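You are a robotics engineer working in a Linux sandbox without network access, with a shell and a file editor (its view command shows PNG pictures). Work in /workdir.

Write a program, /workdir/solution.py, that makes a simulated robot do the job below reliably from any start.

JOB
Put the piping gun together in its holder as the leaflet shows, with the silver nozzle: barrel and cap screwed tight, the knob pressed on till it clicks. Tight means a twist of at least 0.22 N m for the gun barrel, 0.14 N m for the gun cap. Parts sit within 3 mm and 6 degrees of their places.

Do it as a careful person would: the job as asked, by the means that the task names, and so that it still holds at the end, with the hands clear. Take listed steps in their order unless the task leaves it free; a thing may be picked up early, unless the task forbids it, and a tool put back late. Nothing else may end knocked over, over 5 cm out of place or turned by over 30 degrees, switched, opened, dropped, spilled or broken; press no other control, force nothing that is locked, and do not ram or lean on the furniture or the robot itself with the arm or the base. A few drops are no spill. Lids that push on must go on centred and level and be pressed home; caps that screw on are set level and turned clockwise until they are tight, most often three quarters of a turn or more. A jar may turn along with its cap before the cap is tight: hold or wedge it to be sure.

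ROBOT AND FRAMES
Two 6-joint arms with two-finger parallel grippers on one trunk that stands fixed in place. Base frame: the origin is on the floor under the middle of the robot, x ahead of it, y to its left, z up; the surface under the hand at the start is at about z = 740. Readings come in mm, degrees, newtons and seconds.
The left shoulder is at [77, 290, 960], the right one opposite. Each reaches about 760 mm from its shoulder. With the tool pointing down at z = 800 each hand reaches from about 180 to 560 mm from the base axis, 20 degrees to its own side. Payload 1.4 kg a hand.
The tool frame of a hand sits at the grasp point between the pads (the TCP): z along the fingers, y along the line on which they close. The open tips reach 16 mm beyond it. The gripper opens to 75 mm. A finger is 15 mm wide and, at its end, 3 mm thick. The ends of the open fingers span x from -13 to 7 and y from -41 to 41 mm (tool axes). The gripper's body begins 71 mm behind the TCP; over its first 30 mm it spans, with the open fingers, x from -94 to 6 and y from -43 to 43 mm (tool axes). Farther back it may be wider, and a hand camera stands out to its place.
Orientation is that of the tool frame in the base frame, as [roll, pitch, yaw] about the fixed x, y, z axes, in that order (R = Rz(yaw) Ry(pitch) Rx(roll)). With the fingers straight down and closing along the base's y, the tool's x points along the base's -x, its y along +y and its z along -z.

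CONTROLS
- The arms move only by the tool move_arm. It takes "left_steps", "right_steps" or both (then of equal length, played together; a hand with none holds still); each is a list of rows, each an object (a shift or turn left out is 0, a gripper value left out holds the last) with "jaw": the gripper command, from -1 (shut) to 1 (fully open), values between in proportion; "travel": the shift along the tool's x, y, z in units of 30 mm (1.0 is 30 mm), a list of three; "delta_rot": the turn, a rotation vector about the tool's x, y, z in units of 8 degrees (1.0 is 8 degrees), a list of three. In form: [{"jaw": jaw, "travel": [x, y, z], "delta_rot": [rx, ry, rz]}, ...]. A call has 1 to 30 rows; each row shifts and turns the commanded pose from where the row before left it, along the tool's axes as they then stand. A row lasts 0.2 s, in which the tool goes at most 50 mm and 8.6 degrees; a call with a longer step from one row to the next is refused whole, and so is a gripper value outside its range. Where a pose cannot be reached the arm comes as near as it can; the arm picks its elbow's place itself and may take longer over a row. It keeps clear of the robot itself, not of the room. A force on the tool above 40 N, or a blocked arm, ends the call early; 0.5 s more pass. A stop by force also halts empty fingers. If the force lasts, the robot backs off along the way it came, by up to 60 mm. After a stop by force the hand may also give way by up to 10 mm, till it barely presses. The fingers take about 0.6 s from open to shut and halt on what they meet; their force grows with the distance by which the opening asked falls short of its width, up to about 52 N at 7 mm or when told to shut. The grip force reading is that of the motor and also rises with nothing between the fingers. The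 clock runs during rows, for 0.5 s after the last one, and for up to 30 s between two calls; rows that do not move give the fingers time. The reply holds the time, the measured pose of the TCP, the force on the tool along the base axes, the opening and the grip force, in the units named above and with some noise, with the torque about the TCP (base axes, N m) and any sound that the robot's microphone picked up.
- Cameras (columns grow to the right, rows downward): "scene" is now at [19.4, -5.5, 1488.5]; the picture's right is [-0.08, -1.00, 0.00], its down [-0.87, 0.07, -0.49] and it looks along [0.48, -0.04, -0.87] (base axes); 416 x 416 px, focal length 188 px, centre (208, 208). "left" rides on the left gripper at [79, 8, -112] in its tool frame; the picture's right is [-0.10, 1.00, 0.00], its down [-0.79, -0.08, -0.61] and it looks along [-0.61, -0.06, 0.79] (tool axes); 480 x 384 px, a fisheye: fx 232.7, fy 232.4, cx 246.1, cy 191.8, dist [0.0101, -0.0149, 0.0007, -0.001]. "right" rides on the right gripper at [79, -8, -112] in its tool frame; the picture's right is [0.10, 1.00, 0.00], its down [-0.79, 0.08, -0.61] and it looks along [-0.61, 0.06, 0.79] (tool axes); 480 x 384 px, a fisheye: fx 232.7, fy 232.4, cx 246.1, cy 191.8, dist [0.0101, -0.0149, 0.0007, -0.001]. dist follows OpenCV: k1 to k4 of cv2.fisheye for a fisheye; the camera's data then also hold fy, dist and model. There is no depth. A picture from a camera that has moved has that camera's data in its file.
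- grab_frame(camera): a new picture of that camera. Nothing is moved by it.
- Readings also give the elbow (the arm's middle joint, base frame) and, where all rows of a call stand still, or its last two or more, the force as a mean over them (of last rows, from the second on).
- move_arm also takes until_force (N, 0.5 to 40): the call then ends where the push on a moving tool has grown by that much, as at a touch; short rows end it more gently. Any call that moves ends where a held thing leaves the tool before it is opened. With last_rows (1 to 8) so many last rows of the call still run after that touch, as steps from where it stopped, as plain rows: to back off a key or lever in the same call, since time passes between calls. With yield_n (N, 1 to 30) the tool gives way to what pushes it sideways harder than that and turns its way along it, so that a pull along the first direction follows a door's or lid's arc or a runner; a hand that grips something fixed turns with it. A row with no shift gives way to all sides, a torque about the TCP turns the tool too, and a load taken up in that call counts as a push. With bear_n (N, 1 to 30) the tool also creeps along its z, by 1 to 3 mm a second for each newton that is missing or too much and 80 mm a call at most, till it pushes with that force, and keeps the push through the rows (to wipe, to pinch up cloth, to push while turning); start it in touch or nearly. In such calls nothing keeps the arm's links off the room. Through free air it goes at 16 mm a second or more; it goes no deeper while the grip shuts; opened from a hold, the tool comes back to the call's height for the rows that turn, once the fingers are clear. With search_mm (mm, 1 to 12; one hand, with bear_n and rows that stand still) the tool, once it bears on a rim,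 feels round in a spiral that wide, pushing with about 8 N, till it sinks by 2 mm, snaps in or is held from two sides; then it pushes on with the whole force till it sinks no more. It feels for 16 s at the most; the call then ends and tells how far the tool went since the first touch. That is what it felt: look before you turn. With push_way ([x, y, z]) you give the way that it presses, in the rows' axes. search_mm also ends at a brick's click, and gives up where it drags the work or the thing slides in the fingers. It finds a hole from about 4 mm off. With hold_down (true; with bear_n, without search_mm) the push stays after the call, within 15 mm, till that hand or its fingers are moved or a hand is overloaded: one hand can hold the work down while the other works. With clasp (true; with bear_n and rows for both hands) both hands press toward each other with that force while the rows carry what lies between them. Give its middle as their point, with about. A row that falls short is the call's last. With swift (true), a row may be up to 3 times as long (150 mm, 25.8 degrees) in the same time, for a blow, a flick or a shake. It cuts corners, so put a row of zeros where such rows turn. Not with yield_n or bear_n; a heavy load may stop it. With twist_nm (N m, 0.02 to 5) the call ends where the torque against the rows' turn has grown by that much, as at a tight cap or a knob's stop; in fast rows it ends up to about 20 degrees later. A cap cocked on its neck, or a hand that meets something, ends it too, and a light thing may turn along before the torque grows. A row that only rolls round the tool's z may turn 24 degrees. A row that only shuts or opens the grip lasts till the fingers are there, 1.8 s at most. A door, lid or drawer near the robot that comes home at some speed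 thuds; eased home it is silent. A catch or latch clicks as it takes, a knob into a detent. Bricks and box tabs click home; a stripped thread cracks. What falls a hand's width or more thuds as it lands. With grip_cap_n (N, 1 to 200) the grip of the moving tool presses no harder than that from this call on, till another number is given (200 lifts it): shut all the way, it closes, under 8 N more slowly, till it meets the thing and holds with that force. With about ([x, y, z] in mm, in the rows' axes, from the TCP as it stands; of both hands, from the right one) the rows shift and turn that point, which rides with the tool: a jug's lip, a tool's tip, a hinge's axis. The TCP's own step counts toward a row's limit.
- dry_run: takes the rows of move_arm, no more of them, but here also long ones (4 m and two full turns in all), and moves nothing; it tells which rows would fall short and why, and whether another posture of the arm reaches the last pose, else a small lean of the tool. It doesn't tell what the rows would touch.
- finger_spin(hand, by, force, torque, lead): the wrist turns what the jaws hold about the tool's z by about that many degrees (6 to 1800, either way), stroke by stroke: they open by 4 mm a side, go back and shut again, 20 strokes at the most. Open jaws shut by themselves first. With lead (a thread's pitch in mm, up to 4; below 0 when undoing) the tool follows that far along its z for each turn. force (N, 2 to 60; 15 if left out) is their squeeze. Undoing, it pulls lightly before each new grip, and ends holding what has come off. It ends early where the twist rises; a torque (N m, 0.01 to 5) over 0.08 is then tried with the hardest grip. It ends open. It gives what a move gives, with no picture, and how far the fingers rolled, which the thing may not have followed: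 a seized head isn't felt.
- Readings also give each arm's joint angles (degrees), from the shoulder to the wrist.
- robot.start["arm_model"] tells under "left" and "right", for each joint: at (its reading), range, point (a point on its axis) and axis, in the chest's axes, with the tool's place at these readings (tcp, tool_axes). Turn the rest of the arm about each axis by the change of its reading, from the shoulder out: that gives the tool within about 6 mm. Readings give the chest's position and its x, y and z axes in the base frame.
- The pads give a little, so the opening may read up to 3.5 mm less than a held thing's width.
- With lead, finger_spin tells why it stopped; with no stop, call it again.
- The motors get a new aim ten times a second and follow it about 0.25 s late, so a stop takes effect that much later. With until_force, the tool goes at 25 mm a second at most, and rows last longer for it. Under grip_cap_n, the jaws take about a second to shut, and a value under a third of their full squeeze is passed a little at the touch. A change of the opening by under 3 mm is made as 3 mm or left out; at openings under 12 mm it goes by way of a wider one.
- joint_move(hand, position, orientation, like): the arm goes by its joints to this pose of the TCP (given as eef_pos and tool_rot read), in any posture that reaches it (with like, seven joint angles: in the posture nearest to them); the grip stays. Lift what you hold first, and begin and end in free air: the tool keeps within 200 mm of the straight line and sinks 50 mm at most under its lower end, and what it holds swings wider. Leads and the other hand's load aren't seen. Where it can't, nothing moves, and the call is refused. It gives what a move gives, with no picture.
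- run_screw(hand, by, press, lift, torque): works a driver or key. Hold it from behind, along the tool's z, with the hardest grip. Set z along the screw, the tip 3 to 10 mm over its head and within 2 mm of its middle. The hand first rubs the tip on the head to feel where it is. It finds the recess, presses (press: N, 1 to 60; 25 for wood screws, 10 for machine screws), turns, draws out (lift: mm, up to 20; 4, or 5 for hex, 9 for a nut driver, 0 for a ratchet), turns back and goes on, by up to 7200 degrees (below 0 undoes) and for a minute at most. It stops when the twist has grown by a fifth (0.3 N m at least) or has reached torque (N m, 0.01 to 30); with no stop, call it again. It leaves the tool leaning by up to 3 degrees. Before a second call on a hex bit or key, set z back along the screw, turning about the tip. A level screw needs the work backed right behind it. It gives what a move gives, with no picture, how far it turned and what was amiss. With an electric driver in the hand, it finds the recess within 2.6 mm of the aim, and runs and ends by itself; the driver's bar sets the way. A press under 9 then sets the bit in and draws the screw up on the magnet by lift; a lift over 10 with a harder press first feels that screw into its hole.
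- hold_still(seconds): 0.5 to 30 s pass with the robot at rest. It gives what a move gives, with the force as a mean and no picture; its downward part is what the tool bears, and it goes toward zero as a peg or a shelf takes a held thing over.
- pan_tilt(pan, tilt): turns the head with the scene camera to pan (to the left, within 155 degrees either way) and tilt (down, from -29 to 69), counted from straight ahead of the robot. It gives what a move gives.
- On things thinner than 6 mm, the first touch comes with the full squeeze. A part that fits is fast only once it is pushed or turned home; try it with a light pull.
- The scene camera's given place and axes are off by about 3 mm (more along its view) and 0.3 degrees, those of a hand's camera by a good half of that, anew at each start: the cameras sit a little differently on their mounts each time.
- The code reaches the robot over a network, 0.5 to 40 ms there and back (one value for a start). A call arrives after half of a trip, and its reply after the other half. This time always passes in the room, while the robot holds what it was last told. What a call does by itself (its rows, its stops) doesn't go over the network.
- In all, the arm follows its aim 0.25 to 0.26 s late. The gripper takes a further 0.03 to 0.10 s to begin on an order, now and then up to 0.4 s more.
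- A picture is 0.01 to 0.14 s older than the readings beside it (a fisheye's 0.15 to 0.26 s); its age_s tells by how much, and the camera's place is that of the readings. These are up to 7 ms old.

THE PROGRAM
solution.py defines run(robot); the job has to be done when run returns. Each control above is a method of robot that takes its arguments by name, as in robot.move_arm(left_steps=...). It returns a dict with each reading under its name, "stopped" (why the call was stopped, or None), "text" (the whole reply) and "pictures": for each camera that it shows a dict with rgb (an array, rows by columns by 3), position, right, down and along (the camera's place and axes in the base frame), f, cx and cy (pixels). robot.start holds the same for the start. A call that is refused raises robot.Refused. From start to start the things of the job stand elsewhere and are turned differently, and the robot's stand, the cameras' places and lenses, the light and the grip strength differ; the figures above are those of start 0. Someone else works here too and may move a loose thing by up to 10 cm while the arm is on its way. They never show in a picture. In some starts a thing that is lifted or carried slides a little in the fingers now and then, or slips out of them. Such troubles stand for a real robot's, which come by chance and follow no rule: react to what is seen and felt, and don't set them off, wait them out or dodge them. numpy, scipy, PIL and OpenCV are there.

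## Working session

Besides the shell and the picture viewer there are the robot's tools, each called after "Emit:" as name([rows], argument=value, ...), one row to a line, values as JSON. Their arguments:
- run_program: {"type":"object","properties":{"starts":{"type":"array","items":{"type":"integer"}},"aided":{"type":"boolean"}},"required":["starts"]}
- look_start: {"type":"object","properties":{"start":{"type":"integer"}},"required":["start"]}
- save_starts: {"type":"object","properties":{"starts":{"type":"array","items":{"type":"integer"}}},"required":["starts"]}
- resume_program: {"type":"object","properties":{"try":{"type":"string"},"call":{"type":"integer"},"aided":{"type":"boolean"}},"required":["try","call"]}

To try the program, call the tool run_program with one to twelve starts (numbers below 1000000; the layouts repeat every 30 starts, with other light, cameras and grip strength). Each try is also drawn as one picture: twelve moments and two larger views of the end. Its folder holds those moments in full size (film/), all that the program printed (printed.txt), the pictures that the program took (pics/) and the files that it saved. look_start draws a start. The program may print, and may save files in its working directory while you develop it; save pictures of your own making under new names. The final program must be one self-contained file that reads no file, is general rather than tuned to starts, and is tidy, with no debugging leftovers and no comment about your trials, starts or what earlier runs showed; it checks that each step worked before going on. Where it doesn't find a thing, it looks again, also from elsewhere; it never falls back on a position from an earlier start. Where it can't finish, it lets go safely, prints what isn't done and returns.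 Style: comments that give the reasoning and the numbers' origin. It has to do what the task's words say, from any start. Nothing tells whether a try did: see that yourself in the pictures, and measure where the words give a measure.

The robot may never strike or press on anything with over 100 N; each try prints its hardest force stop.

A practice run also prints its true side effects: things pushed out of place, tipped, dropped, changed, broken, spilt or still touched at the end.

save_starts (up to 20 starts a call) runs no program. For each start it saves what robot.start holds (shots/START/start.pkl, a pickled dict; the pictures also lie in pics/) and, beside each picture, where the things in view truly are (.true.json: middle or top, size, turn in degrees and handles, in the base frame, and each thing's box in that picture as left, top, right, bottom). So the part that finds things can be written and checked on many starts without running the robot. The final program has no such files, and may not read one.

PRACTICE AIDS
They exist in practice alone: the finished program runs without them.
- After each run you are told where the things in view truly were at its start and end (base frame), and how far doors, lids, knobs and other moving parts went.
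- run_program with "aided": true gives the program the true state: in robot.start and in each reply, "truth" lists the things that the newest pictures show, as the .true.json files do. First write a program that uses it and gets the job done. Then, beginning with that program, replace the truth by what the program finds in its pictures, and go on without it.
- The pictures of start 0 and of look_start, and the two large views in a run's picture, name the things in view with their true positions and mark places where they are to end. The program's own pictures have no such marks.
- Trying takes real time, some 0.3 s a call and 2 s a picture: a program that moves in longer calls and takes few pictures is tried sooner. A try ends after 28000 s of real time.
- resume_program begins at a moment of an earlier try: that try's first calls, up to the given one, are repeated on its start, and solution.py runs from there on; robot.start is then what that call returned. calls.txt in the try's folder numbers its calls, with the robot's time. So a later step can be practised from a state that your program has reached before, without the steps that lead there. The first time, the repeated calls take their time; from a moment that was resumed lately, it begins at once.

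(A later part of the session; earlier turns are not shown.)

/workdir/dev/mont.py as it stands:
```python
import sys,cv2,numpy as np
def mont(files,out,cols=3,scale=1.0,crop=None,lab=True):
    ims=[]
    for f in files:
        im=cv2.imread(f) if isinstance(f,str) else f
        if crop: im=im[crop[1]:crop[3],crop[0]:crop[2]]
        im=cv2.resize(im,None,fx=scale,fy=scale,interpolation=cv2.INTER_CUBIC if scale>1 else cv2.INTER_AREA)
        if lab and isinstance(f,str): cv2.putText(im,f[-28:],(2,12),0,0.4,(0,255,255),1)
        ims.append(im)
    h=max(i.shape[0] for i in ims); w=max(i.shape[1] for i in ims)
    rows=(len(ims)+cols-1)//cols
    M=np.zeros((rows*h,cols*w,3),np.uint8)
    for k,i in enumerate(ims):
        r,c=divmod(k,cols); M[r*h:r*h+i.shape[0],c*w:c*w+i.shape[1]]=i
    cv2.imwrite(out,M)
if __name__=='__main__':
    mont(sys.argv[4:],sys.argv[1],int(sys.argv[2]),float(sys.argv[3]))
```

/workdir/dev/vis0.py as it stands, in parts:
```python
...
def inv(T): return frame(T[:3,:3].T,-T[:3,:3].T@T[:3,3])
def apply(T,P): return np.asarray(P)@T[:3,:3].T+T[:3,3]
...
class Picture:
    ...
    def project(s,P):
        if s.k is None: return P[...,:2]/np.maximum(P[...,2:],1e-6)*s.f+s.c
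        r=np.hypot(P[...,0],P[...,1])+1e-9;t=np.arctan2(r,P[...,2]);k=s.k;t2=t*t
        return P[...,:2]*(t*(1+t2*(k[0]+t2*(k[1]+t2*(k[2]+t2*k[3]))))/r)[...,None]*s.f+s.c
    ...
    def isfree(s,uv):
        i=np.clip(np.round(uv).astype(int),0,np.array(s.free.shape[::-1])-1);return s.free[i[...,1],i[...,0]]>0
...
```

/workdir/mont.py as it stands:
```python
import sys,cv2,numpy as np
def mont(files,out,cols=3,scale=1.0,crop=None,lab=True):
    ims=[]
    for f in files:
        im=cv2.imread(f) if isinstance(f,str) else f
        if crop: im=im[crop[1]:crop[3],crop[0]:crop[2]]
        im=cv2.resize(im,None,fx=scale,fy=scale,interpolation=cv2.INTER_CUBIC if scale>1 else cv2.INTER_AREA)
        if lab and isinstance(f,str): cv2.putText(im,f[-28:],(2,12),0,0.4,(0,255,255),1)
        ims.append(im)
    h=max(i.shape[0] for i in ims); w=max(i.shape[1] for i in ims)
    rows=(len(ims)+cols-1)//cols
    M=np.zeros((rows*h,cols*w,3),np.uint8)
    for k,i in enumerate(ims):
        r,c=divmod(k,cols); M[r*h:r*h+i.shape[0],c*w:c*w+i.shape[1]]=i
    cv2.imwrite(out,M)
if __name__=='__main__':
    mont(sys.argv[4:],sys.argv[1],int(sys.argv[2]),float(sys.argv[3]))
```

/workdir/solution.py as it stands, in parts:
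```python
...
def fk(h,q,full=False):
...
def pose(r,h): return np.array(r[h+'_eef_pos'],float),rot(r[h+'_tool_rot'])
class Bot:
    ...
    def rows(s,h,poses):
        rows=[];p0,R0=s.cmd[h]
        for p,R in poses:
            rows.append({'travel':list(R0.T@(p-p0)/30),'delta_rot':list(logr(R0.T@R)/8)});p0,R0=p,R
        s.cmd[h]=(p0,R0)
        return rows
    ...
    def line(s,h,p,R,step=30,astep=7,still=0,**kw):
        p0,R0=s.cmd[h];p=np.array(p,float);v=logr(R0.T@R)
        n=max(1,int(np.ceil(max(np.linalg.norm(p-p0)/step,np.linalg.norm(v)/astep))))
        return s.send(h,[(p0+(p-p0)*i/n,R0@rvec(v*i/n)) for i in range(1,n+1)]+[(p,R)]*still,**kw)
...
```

```bash
mkdir -p /workdir/src /workdir/exp; cd /workdir
cat > src/10_geometry.py <<'E'
import cv2
import numpy as np
from scipy.spatial.transform import Rotation

X, Y, Z = np.eye(3)


# ---------------------------------------------------------------- rigid motions

def norm(v):
    return np.linalg.norm(v, axis=-1)


def unit(v):
    v = np.asarray(v, float)
    return v / (norm(v)[..., None] + 1e-12)


def wrap(angle, period=360):
    return (angle + period / 2) % period - period / 2


def shift(*p):
    """Pure translation(s), given as a vector or as x, y, z."""
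    p = np.asarray(p[0] if len(p) == 1 else p, float)
    T = np.tile(np.eye(4), p.shape[:-1] + (1, 1))
    T[..., :3, 3] = p
    return T


def turn(axis, angle):
    """Rotation(s) about the coordinate axis 0, 1 or 2."""
    a = np.radians(angle)
    T = np.tile(np.eye(4), np.shape(a) + (1, 1))
    i, j = (axis + 1) % 3, (axis + 2) % 3
    T[..., i, i] = T[..., j, j] = np.cos(a)
    T[..., j, i], T[..., i, j] = np.sin(a), -np.sin(a)
    return T


def frame(R, p=(0, 0, 0)):
    T = np.eye(4)
    T[:3, :3], T[:3, 3] = R, p
    return T


def inverse(T):
    out = np.array(T)
    out[..., :3, :3] = np.swapaxes(T[..., :3, :3], -1, -2)
    out[..., :3, 3] = -(T[..., :3, :3] * T[..., :3, 3:]).sum(-2)
    return out


def carry(T, points):
    """Points, given in the frame(s) T, in the outer frame."""
    points = np.asarray(points, float)
    if T.ndim > 2 and points.ndim > 1:
        return points @ np.swapaxes(T[..., :3, :3], -1, -2) + T[..., None, :3, 3]
    return (points @ T[:3, :3].T if T.ndim == 2 else T[..., :3, :3] @ points) + T[..., :3, 3]


def motion(x):
    """The motion with the shift x[:3] and the rotation vector x[3:]."""
    return frame(cv2.Rodrigues(np.radians(np.asarray(x[3:], float)))[0], x[:3])


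def amounts(T):
    """The inverse of motion()."""
    return np.r_[T[:3, 3], Rotation.from_matrix(T[:3, :3]).as_rotvec(degrees=True)]


def adjoint(T):
    """Takes a small motion from the frame T into the outer frame."""
    A = np.zeros((6, 6))
    A[:3, :3] = A[3:, 3:] = T[:3, :3]
    A[:3, 3:] = np.radians(np.cross(T[:3, 3], T[:3, :3].T).T)
    return A


def swing(a, b):
    """The least rotation that takes the direction a to the direction b."""
    c = np.cross(a, b)
    return motion(np.r_[0, 0, 0, unit(c) * np.degrees(np.arctan2(norm(c), np.dot(a, b)))])


def angle_between(a, b):
    return np.degrees(np.arccos(np.clip((unit(a) * unit(b)).sum(-1), -1, 1)))


def heading(v):
    return np.degrees(np.arctan2(v[..., 1], v[..., 0]))


def spread(*deviations):
    return np.diag(np.square(np.array(deviations, float)))
E
cat > src/20_kinematics.py <<'E'


# ---------------------------------------------------------------- kinematics
# Lengths and ranges are those of robot.start["arm_model"]; its third joint is locked and left out.

SIDE = {"left": 1, "right": -1}
SHOULDER = np.array([60., 300., 960.])
OUTSET, UPPER_ARM, FOREARM, WRIST, HAND = 20, 264, (245, 0, 60), 74, (-44, 0, -166.3)
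LOWEST = np.array([-148, -88, 25, -88, 2, -118.])    # elbow: 25, short of the stretched arm at 14
HIGHEST = np.array([173, 118, 175, 88, 178, 118.])
DOWN = turn(1, 180)                                  # tool with its fingers down, closing along y


def links(side, q):
    """The frames behind the six joints, and the tool's frame."""
    q = np.moveaxis(np.asarray(q, float), -1, 0)
    steps = (shift(SHOULDER * [1, side, 1]) @ turn(2, -side * q[0]),
             shift(OUTSET, 0, 0) @ turn(1, q[1]),
             shift(0, 0, UPPER_ARM) @ turn(1, q[2] - 90),
             shift(FOREARM) @ turn(1, q[3] - 90),
             shift(0, 0, -WRIST) @ turn(0, side * (q[4] - 90)),
             turn(2, side * q[5]),
             shift(HAND) @ DOWN)
    frames = [steps[0]]
    for step in steps[1:]:
        frames.append(frames[-1] @ step)
    return frames


def forward(side, q):
    return links(side, q)[-1]


def jacobian(side, q, point):
    """Shift of the point (mm) and turn of the tool (degrees) for one degree of each joint."""
    frames = links(side, q)[:6]
    axes = np.stack([F[..., :3, k] * s for F, k, s in
                     zip(frames, (2, 1, 1, 1, 0, 2), (-side, 1, 1, 1, side, side))], -1)
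    levers = np.stack([point - F[..., :3, 3] for F in frames], -1)
    return np.concatenate([np.radians(np.cross(axes, levers, axis=-2)), axes], -2)


def joint_angles(side, T):
    """Joint angles for the tool pose(s) T, elbow up; NaN where the arm is too short."""
    T = T @ DOWN @ shift(-np.array(HAND))
    w = T[..., :3, 3] - SHOULDER * [1, side, 1]
    azimuth = heading(w)
    R = turn(2, -azimuth) @ T
    pitch = np.arctan2(R[..., 0, 2], R[..., 2, 2])
    x = np.hypot(w[..., 0], w[..., 1]) + WRIST * np.sin(pitch) - OUTSET
    z = w[..., 2] + WRIST * np.cos(pitch)
    a, b, c = UPPER_ARM, norm(FOREARM), np.hypot(x, z)
    with np.errstate(invalid="ignore"):
        lean = 90 - np.degrees(np.arctan2(z, x) + np.arccos((a * a + c * c - b * b) / (2 * a * c)))
        elbow = 180 - np.degrees(np.arccos((a * a + b * b - c * c) / (2 * a * b))
                                 - np.arctan2(FOREARM[2], FOREARM[0]))
    return np.stack([-side * azimuth, lean, elbow, wrap(np.degrees(pitch) + 180 - lean - elbow),
                     90 - side * np.degrees(np.arcsin(np.clip(R[..., 1, 2], -1, 1))),
                     side * np.degrees(np.arctan2(R[..., 1, 0], R[..., 1, 1]))], -1)


def joint_room(q):
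    """Degrees left to the nearest joint limit."""
    return np.nan_to_num(np.minimum(q - LOWEST, HIGHEST - q).min(-1), nan=-99)
E
cat > exp/common.py <<'E'

import pickle
np.set_printoptions(precision=2,suppress=True,linewidth=200)
def pose_of(r,h): return frame(Rotation.from_euler('xyz',r[h+'_tool_rot'],degrees=True).as_matrix(),r[h+'_eef_pos'])
def P(p,yaw,pitch): return shift(p)@turn(2,yaw)@turn(1,-pitch)@DOWN
class Raw:
    def __init__(s,robot,h):
        s.robot=robot;s.h=h;s.s=SIDE[h];s.r=robot.start;s.aim=s.q;s.log=[]
    @property
    def q(s): return joint_angles(s.s,pose_of(s.r,s.h))
    def play(s,qs,jaw=None,tag='',**kw):
        Ts=forward(s.s,np.vstack([s.aim,qs]));rows=[]
        for a,b in zip(Ts,Ts[1:]):
            x=amounts(inverse(a)@b);rows.append(dict(travel=list(x[:3]/30),delta_rot=list(x[3:]/8)))
        if jaw is not None:rows[0]['jaw']=jaw
        q0=s.q
        for k in range(0,len(rows),30): s.r=s.robot.move_arm(**{s.h+'_steps':rows[k:k+30]},**kw)
        s.aim=np.array(qs[-1]);r=s.r
        s.log.append(dict(tag=tag,q0=q0,aim=s.aim,q=s.q,F=r[s.h+'_contact_force'],M=r[s.h+'_wrist_torque'],t=r['t'],stopped=r['stopped'],text=r['text']))
    def go(s,T,still=0,**kw):
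        q1=joint_angles(s.s,T) if np.ndim(T)==2 else T
        n=1
        while True:
            qs=s.aim+(q1-s.aim)*np.arange(n+1)[:,None]/n;Ts=forward(s.s,qs);d=np.array([amounts(inverse(a)@b) for a,b in zip(Ts,Ts[1:])])
            if norm(d[:,:3]).max()<40 and norm(d[:,3:]).max()<8:break
            n+=1
        s.play(list(qs[1:])+[q1]*still,**kw)
E
cat > exp/e4.py <<'E'
def run(robot):
    a=Raw(robot,'right');b=Raw(robot,'left');b.go(P([230,500,1000],45,10));a.r=b.r
    rng=np.random.default_rng(1)
    a.go(P([440,-100,900],10,20),jaw=-1,still=2)
    for i in range(14):
        a.go(joint_angles(-1,P([440,-100,900],10,20))+rng.uniform(-6,6,6),tag='big',still=i%3)
    for i in range(60):
        a.go(a.q+rng.uniform(-1,1,6)*[1,1.2,1.5,1.5,1,1.5],tag='small',still=i%2)
    a.go(P([440,-22,850],-10,20),still=1)
    a.go(P([440,-22,808],-10,20),still=1)
    T=P([440,-22,803],-10,20);q=joint_angles(-1,T)
    for d in list(range(5,70,8))+list(range(61,0,-12)):
        a.go(shift(0,0,-d)@T,still=3,tag='push');print(d,a.q-a.aim,pose_of(a.r,'right')[:3,3],a.log[-1]['F'],a.log[-1]['M'])
    a.go(shift(0,0,4)@T,still=1)
    way=list(T[:3,:3].T@-Z)
    for f in(5,12,25):
        a.play([a.aim]*15,bear_n=f,push_way=way,tag='bear');print(f,a.q-a.aim,pose_of(a.r,'right')[:3,3],a.log[-1]['F'],a.log[-1]['M'],a.r['text'].split('\nt:')[0])
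        a.play([a.aim]*3);print(' after',a.q-a.aim,pose_of(a.r,'right')[:3,3],a.log[-1]['F'])
    a.go(shift(0,0,50)@T,still=1);print(a.q-a.aim,pose_of(a.r,'right')[:3,3])
    T=P([440,-100,900],10,20)
    a.r=robot.joint_move(hand='right',position=list(T[:3,3]),orientation=list(Rotation.from_matrix(T[:3,:3]).as_euler('xyz',degrees=True)));print(a.r['t']-a.log[-1]['t'],a.q-joint_angles(-1,T),a.r['text'].split('\nt:')[0])
    pickle.dump(a.log,open('log.pkl','wb'))
E
cat src/10_geometry.py src/20_kinematics.py exp/common.py exp/e4.py > solution.py
python - <<'E'
from solution import *
import sys;sys.path.insert(0,'dev');import core0
rng=np.random.default_rng(0)
for h in SIDE:
    q=np.array([20,20,90,60,80,30])+rng.uniform(-30,30,(5,6));T=forward(SIDE[h],q)
    print(np.abs(joint_angles(SIDE[h],T)-q).max(),np.abs(core0.fk(h,q[0])[0]-T[0,:3,3]).max())
    J=jacobian(SIDE[h],q,T[:,:3,3]);d=rng.normal(size=6)*.01;T2=forward(SIDE[h],q[0]+d);print(J[0]@d*100,(T2[:3,3]-T[0,:3,3])*100,amounts(T2@inverse(T[0]))[3:]*100)
E
```

```text
7.815970093361102e-14 2.2737367544323206e-13
[ 2.72  8.9   0.93 -0.22  0.25  1.28] [2.72 8.9  0.93] [-0.22  0.25  1.28]
6.394884621840902e-14 2.2737367544323206e-13
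[-4.23  4.33 -9.79 -0.31 -0.3   1.03] [-4.23  4.33 -9.79] [-0.31 -0.3   1.03]
```

Emit:
run_program(starts=[0])

```text
start 0: the program ran to its end; ended at 112 s after 102 calls; force stops 0; side effects: none; picture: runs/008_start0/film.png
truly, at the start (base frame, mm): gun collar middle [531.0, 153.0, 752.0], turned -13.0 degrees; round nozzle middle [599.0, 1.0, 757.0], turned -54.0 degrees; gun plunger middle [312.0, -96.0, 807.0], turned -128.0 degrees; dose sleeve middle [398.0, -134.0, 751.0], turned -141.0 degrees; gun barrel middle [290.0, 85.0, 760.0], turned -85.0 degrees; gun cap middle [374.0, -243.0, 749.0], turned 12.0 degrees; gun knob middle [538.0, -53.0, 752.0], turned -97.0 degrees; star nozzle middle [425.0, 154.0, 762.0], turned -90.0 degrees; nozzle block middle [425.0, 190.0, 750.0], turned -90.0 degrees; mill crank middle [340.0, 490.0, 749.0], turned 0.0 degrees
truly, at the end (base frame, mm): gun collar middle [531.0, 153.0, 752.0], turned -13.0 degrees; round nozzle middle [599.0, 1.0, 757.0], turned -54.0 degrees; gun plunger middle [312.0, -96.0, 807.0], turned -128.0 degrees; dose sleeve middle [398.0, -134.0, 751.0], turned -141.0 degrees; gun barrel middle [290.0, 85.0, 760.0], turned -85.0 degrees; gun cap middle [374.0, -243.0, 749.0], turned 12.0 degrees; gun knob middle [538.0, -53.0, 752.0], turned -97.0 degrees; mill crank middle [340.0, 490.0, 749.0], turned 0.0 degrees; thumb nut middle [330.0, 575.0, 748.0], turned -90.0 degrees; star nozzle middle [425.0, 154.0, 762.0], turned -90.0 degrees; thumb nut middle [330.0, 635.0, 748.0], turned -90.0 degrees; long shaft roller middle [453.0, 532.0, 770.0], turned 16.0 degrees; nozzle block middle [425.0, 190.0, 750.0], turned -90.0 degrees; leaflet middle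 [766.0, -77.0, 873.0], turned -88.0 degrees; roller rest middle [495.0, 555.0, 747.0], turned -90.0 degrees; short shaft roller middle [537.0, 555.0, 770.0], turned 1.0 degrees
4.1]
right_eef_pos: [442.1, -21.4, 803.3]
right_tool_rot: [179.5, 20.6, 170.3]
right_contact_force: [-2.9, -1.2, 12.2]
right_mean force: [-2.54, -1.05, 11.44]
right_wrist_torque: [-0.03, 0.06, -0.04]
right_width: 0.0
right_grip_force: 36.6
right_joint angles: [37.5, 45.6, 0.0, 81.1, 38.5, 104.6, 45.2]
right_elbow: [225.8, -173.0, 1145.2]
right joints allow a turn about the tool's z of: [70.0, -170.0]
chest position: [-0.1, 0.1, 960.0]
chest axes: [[1.0, 0.0, 0.0003], [0.0, 1.0, 0.0001], [-0.0003, -0.0001, 1.0]]
head pan, tilt: [-4.8, 60.9]
 after [-0.07  0.06  0.91 -1.87 -0.01 -0.57] [442.1 -21.4 803.3] [-2.0, -1.5, 11.9]
25 [-0.04  0.12  1.1  -2.2   0.04 -0.94] [442.1 -21.5 802.2] [-7.7, -4.6, 25.6] [-0.01, 0.14, -0.07] t: 108.8
left_eef_pos: [230.1, 499.4, 998.9]
left_tool_rot: [179.9, 9.9, -134.8]
left_contact_force: [-0.3, 0.4, -0.4]
left_mean force: [0.22, 0.18, 0.08]
left_wrist_torque: [0.05, 0.01, 0.03]
left_width: 75.0
left_grip_force: 0.0
left_joint angles: [-49.3, -1.6, 0.0, 101.0, 70.8, 89.4, -4.0]
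left_elbow: [68.1, 309.9, 1224.1]
right_eef_pos: [442.1, -21.5, 802.2]
right_tool_rot: [179.6, 20.7, 170.7]
right_contact_force: [-7.7, -4.6, 25.6]
right_mean force: [-6.74, -4.06, 21.66]
right_wrist_torque: [-0.01, 0.14, -0.07]
right_width: 0.0
right_grip_force: 36.2
right_joint angles: [37.5, 45.7, 0.0, 81.3, 38.2, 104.6, 44.9]
right_elbow: [226.0, -173.0, 1144.0]
right joints allow a turn about the tool's z of: [70.0, -170.0]
chest position: [-0.4, -0.0, 960.0]
chest axes: [[1.0, 0.0, 0.0006], [0.0, 1.0, 0.0001], [-0.0006, -0.0001, 1.0]]
head pan, tilt: [-4.8, 60.9]
 after [-0.03  0.1   1.13 -2.22  0.04 -0.93] [442.  -21.5 802.2] [-7.0, -4.8, 24.2]
[ -0.07   3.29   6.08 -10.42  -0.02  -0.89] [442.1 -21.6 803.9]
1.0 [-0.09 -0.58 -0.36 -0.51  0.08  0.22] t: 112.1
left_eef_pos: [230.4, 499.1, 999.0]
left_tool_rot: [179.9, 9.9, -134.9]
left_contact_force: [1.2, 1.3, -0.2]
left_wrist_torque: [0.04, -0.01, 0.0]
left_width: 75.0
left_grip_force: 0.1
left_joint angles: [-49.2, -1.6, 0.0, 101.0, 70.8, 89.4, -4.0]
left_elbow: [68.1, 309.9, 1224.1]
right_eef_pos: [444.4, -98.5, 906.4]
right_tool_rot: [179.5, 21.4, -170.5]
right_contact_force: [2.0, 0.0, 0.9]
right_wrist_torque: [0.0, -0.04, -0.04]
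right_width: 0.0
right_grip_force: 36.8
right_joint angles: [28.3, 27.4, 0.0, 87.3, 44.8, 96.2, 17.5]
right_elbow: [184.1, -233.1, 1193.9]
chest position: [0.1, 0.1, 960.0]
chest axes: [[1.0, 0.0, 0.0], [0.0, 1.0, 0.0], [0.0, 0.0, 1.0]]
head pan, tilt: [-4.8, 60.9]
```

```bash
cd /workdir; grep -v '^left\|^right\|^chest\|^head' runs/008_start0/printed.txt | cut -c1-200
cat > /tmp/a.py <<'E'
import pickle,numpy as np
np.set_printoptions(precision=2,suppress=True,linewidth=200)
L=pickle.load(open('runs/008_start0/log.pkl','rb'))
import matplotlib;matplotlib.use('Agg');import matplotlib.pyplot as plt
f,ax=plt.subplots(2,6,figsize=(18,7))
for j in range(6):
    for tag,c in(('small','b'),('big','r')):
        A=np.array([(l['aim'][j]-l['q0'][j],l['q'][j]-l['q0'][j],l['aim'][j]-l['q'][j]) for l in L if l['tag']==tag])
        if tag=='small':ax[0,j].plot(A[:,0],A[:,1],c+'.');ax[0,j].grid()
        else:ax[1,j].plot(A[:,0],A[:,2],c+'.');ax[1,j].grid()
plt.tight_layout();plt.savefig('v/a.png',dpi=80)
E
python /tmp/a.py
```

```text
5 [-0.08 -0.91  0.18  0.26 -0.3  -0.19] [440.1 -21.8 804.1] [0.5, -1.1, 3.5] [0.0, 0.04, -0.02]
13 [-0.11 -1.67 -0.36  1.56 -0.3  -0.22] [440.2 -22.  803.9] [-1.6, -0.3, 5.8] [0.02, 0.09, -0.03]
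21 [-0.15 -2.45 -0.83  2.79 -0.34 -0.36] [440.4 -22.2 803.6] [-2.4, -1.7, 9.7] [0.03, 0.02, 0.0]
29 [-0.16 -3.26 -1.34  4.09 -0.34 -0.37] [440.6 -22.2 803.5] [-3.1, -1.1, 12.3] [0.03, 0.07, -0.04]
37 [-0.12 -4.3  -1.32  4.91 -0.26 -0.39] [440.5 -22.2 803.2] [-3.5, -2.8, 15.2] [0.01, 0.08, -0.06]
45 [-0.1  -5.17 -1.64  5.98 -0.23 -0.58] [440.8 -21.9 802.9] [-5.0, -4.3, 17.9] [0.04, 0.07, -0.09]
53 [-0.13 -6.13 -1.84  7.08 -0.29 -0.81] [440.9 -22.1 802.7] [-6.5, -4.6, 21.5] [0.06, 0.09, -0.06]
61 [-0.08 -7.03 -2.1   8.25 -0.14 -1.05] [441.  -22.2 802.4] [-7.7, -5.0, 24.3] [0.0, 0.11, -0.06]
69 [-0.04 -8.01 -2.17  9.29 -0.02 -1.11] [441.  -22.3 801.9] [-9.4, -5.3, 27.3] [-0.04, 0.13, -0.06]
61 [-0.08 -7.04 -2.03  8.16 -0.03 -1.15] [441.2 -22.6 802.2] [-7.7, -5.2, 25.8] [0.02, 0.08, -0.04]
49 [-0.02 -5.71 -1.58  6.3   0.03 -1.21] [441.  -22.4 802.7] [-5.7, -3.8, 20.7] [-0.01, 0.1, -0.01]
37 [-0.07 -4.35 -1.17  4.54  0.05 -1.16] [441.3 -22.7 803.1] [-4.4, -2.4, 14.9] [-0.02, 0.06, 0.06]
25 [-0.03 -3.11 -0.56  2.7   0.06 -1.12] [441.  -22.5 803.6] [-3.0, -2.2, 8.2] [0.02, 0.06, 0.03]
13 [-0.08 -1.99  0.28  0.68 -0.   -1.09] [441.1 -22.7 804. ] [-2.3, -1.0, 4.2] [-0.03, 0.03, 0.05]
1 [-0.06 -0.76  0.53 -0.22 -0.02 -0.74] [440.1 -23.  805.7] [-1.4, -1.0, 0.3] [-0.01, 0.0, 0.04]
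5 [-0.04  0.21  0.5  -1.38  0.06 -0.49] [442.1 -21.4 803.8] [-0.9, -1.0, 5.6] [-0.03, 0.01, -0.01] t: 99.4
 after [-0.04  0.21  0.5  -1.38  0.06 -0.49] [442.1 -21.4 803.8] [-1.4, -0.6, 5.0]
12 [-0.07  0.06  0.91 -1.87 -0.01 -0.57] [442.1 -21.4 803.3] [-2.9, -1.2, 12.2] [-0.03, 0.06, -0.04] t: 104.1
 after [-0.07  0.06  0.91 -1.87 -0.01 -0.57] [442.1 -21.4 803.3] [-2.0, -1.5, 11.9]
25 [-0.04  0.12  1.1  -2.2   0.04 -0.94] [442.1 -21.5 802.2] [-7.7, -4.6, 25.6] [-0.01, 0.14, -0.07] t: 108.8
 after [-0.03  0.1   1.13 -2.22  0.04 -0.93] [442.  -21.5 802.2] [-7.0, -4.8, 24.2]
[ -0.07   3.29   6.08 -10.42  -0.02  -0.89] [442.1 -21.6 803.9]
1.0 [-0.09 -0.58 -0.36 -0.51  0.08  0.22] t: 112.1Traceback (most recent call last):
  File "/tmp/a.py", line 4, in <module>
    import matplotlib;matplotlib.use('Agg');import matplotlib.pyplot as plt
    ^^^^^^^^^^^^^^^^^
ModuleNotFoundError: No module named 'matplotlib'
```

```bash
cd /workdir; cat > dev/plot.py <<'E'
import cv2,numpy as np
def plot(series,w=300,h=300,title='',line=False):
    im=np.full((h,w,3),255,'u1');A=np.vstack([np.c_[s[0],s[1]] for s in series]);lo,hi=A.min(0),A.max(0);d=(hi-lo)*.06+1e-9;lo,hi=lo-d,hi+d
    f=lambda x,y:(int((x-lo[0])/(hi[0]-lo[0])*w),int(h-(y-lo[1])/(hi[1]-lo[1])*h))
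    cv2.line(im,f(0,lo[1]),f(0,hi[1]),(200,)*3);cv2.line(im,f(lo[0],0),f(hi[0],0),(200,)*3)
    for s,c in zip(series,[(255,0,0),(0,0,255),(0,150,0),(0,0,0),(200,0,200),(0,160,200)]*9):
        pts=[f(x,y) for x,y in zip(*s)]
        for p in pts:cv2.circle(im,p,2,c,-1)
        if line:cv2.polylines(im,[np.array(pts)],False,c)
    cv2.putText(im,'%s x %.2f..%.2f y %.2f..%.2f'%(title,lo[0],hi[0],lo[1],hi[1]),(2,12),0,.38,(0,0,0));cv2.rectangle(im,(0,0),(w-1,h-1),0);return im
def grid(ims,cols,out='/workdir/v/a.png'):
    ims=list(ims)
    while len(ims)%cols:ims.append(ims[0]*0)
    cv2.imwrite(out,np.vstack([np.hstack(ims[i:i+cols]) for i in range(0,len(ims),cols)]))
E
cat > /tmp/a.py <<'E'
import sys;sys.path[:0]=['/workdir','/workdir/dev']
from solution import *
from plot import *
L=pickle.load(open('runs/008_start0/log.pkl','rb'))
a=[];b=[];c=[]
for j in range(6):
    A=np.array([(l['aim'][j]-l['q0'][j],l['q'][j]-l['q0'][j]) for l in L if l['tag']=='small']);a.append(plot([A.T],260,260,'small'))
    A=np.array([(l['aim'][j]-l['q0'][j],l['aim'][j]-l['q'][j]) for l in L if l['tag']=='big']);b.append(plot([A.T],260,260,'lag'))
    A=[]
    for l in L:
        if l['tag']=='push':
            J=jacobian(-1,l['q'],forward(-1,l['q'])[:3,3]);tau=np.degrees(J[:3].T@l['F'])/1000+J[3:].T@l['M'];A.append((l['q'][j]-l['aim'][j],tau[j]))
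    A=np.array(A);c.append(plot([A.T],260,260,'K',True));print(j,np.polyfit(*A.T,1))
grid(a+b+c,6)
E
python /tmp/a.py
```

```text
0 [0.63 0.14]
1 [1.44 0.4 ]
2 [ 1.34 -0.51]
3 [0.16 0.11]
4 [-0.02  0.07]
5 [0.19 0.01]
```

View /workdir/v/a.png

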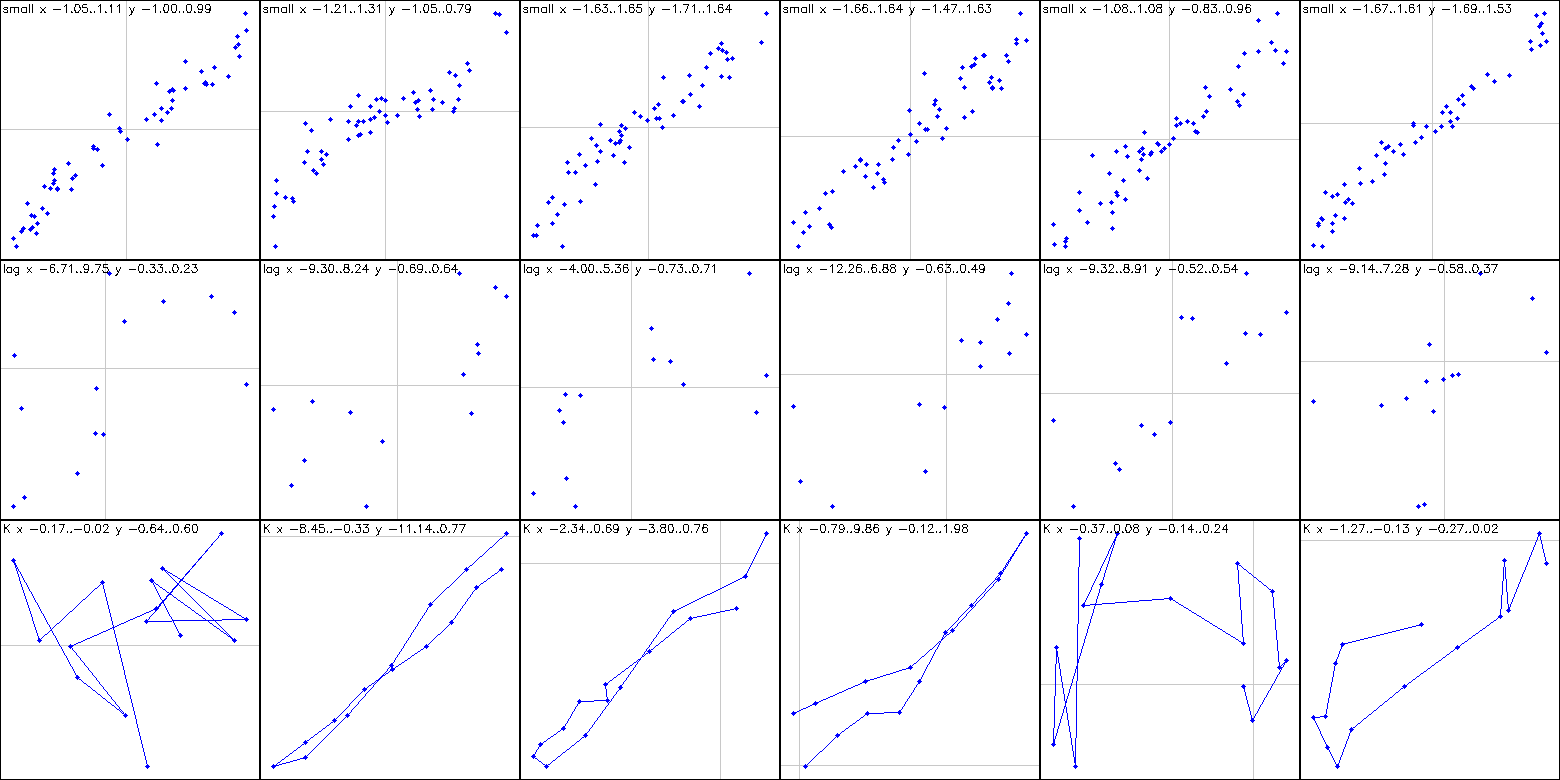

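```bash
cd /workdir; cat > /tmp/a.py <<'E'
import sys;sys.path.insert(0,'dev')
from vis0 import *
from mont import mont
ALL=pickle.load(open('dev/ALL.pkl','rb'));out=[]
for name,n,z in(('gun barrel',8,0),('gun cap',2,0),('gun knob',2,0),('gun collar',2,0),('round nozzle',2,0)):
  V=[]
  for v in ALL:
    c=np.array(v['T'][name]['centre']);p=apply(inv(v['Tc']),c);uv=v['pic'].project(p)
    if v['pic'].isfree(uv) and 50<uv[0]<430 and 40<uv[1]<200:V.append((np.linalg.norm(p),uv,v))
  V.sort(key=lambda a:a[0])
  for d,uv,v in V[:n]:
    s=int(14000/d*(1 if 'barrel' in name else .65));im=cv2.getRectSubPix(v['pic'].rgb.astype('u1'),(2*s,2*s),tuple(map(float,uv)));out.append(cv2.resize(im[...,::-1],(380,380),interpolation=cv2.INTER_CUBIC))
mont(out,'v/a.png',4)
E
python /tmp/a.py
```

```text
(no output)
```

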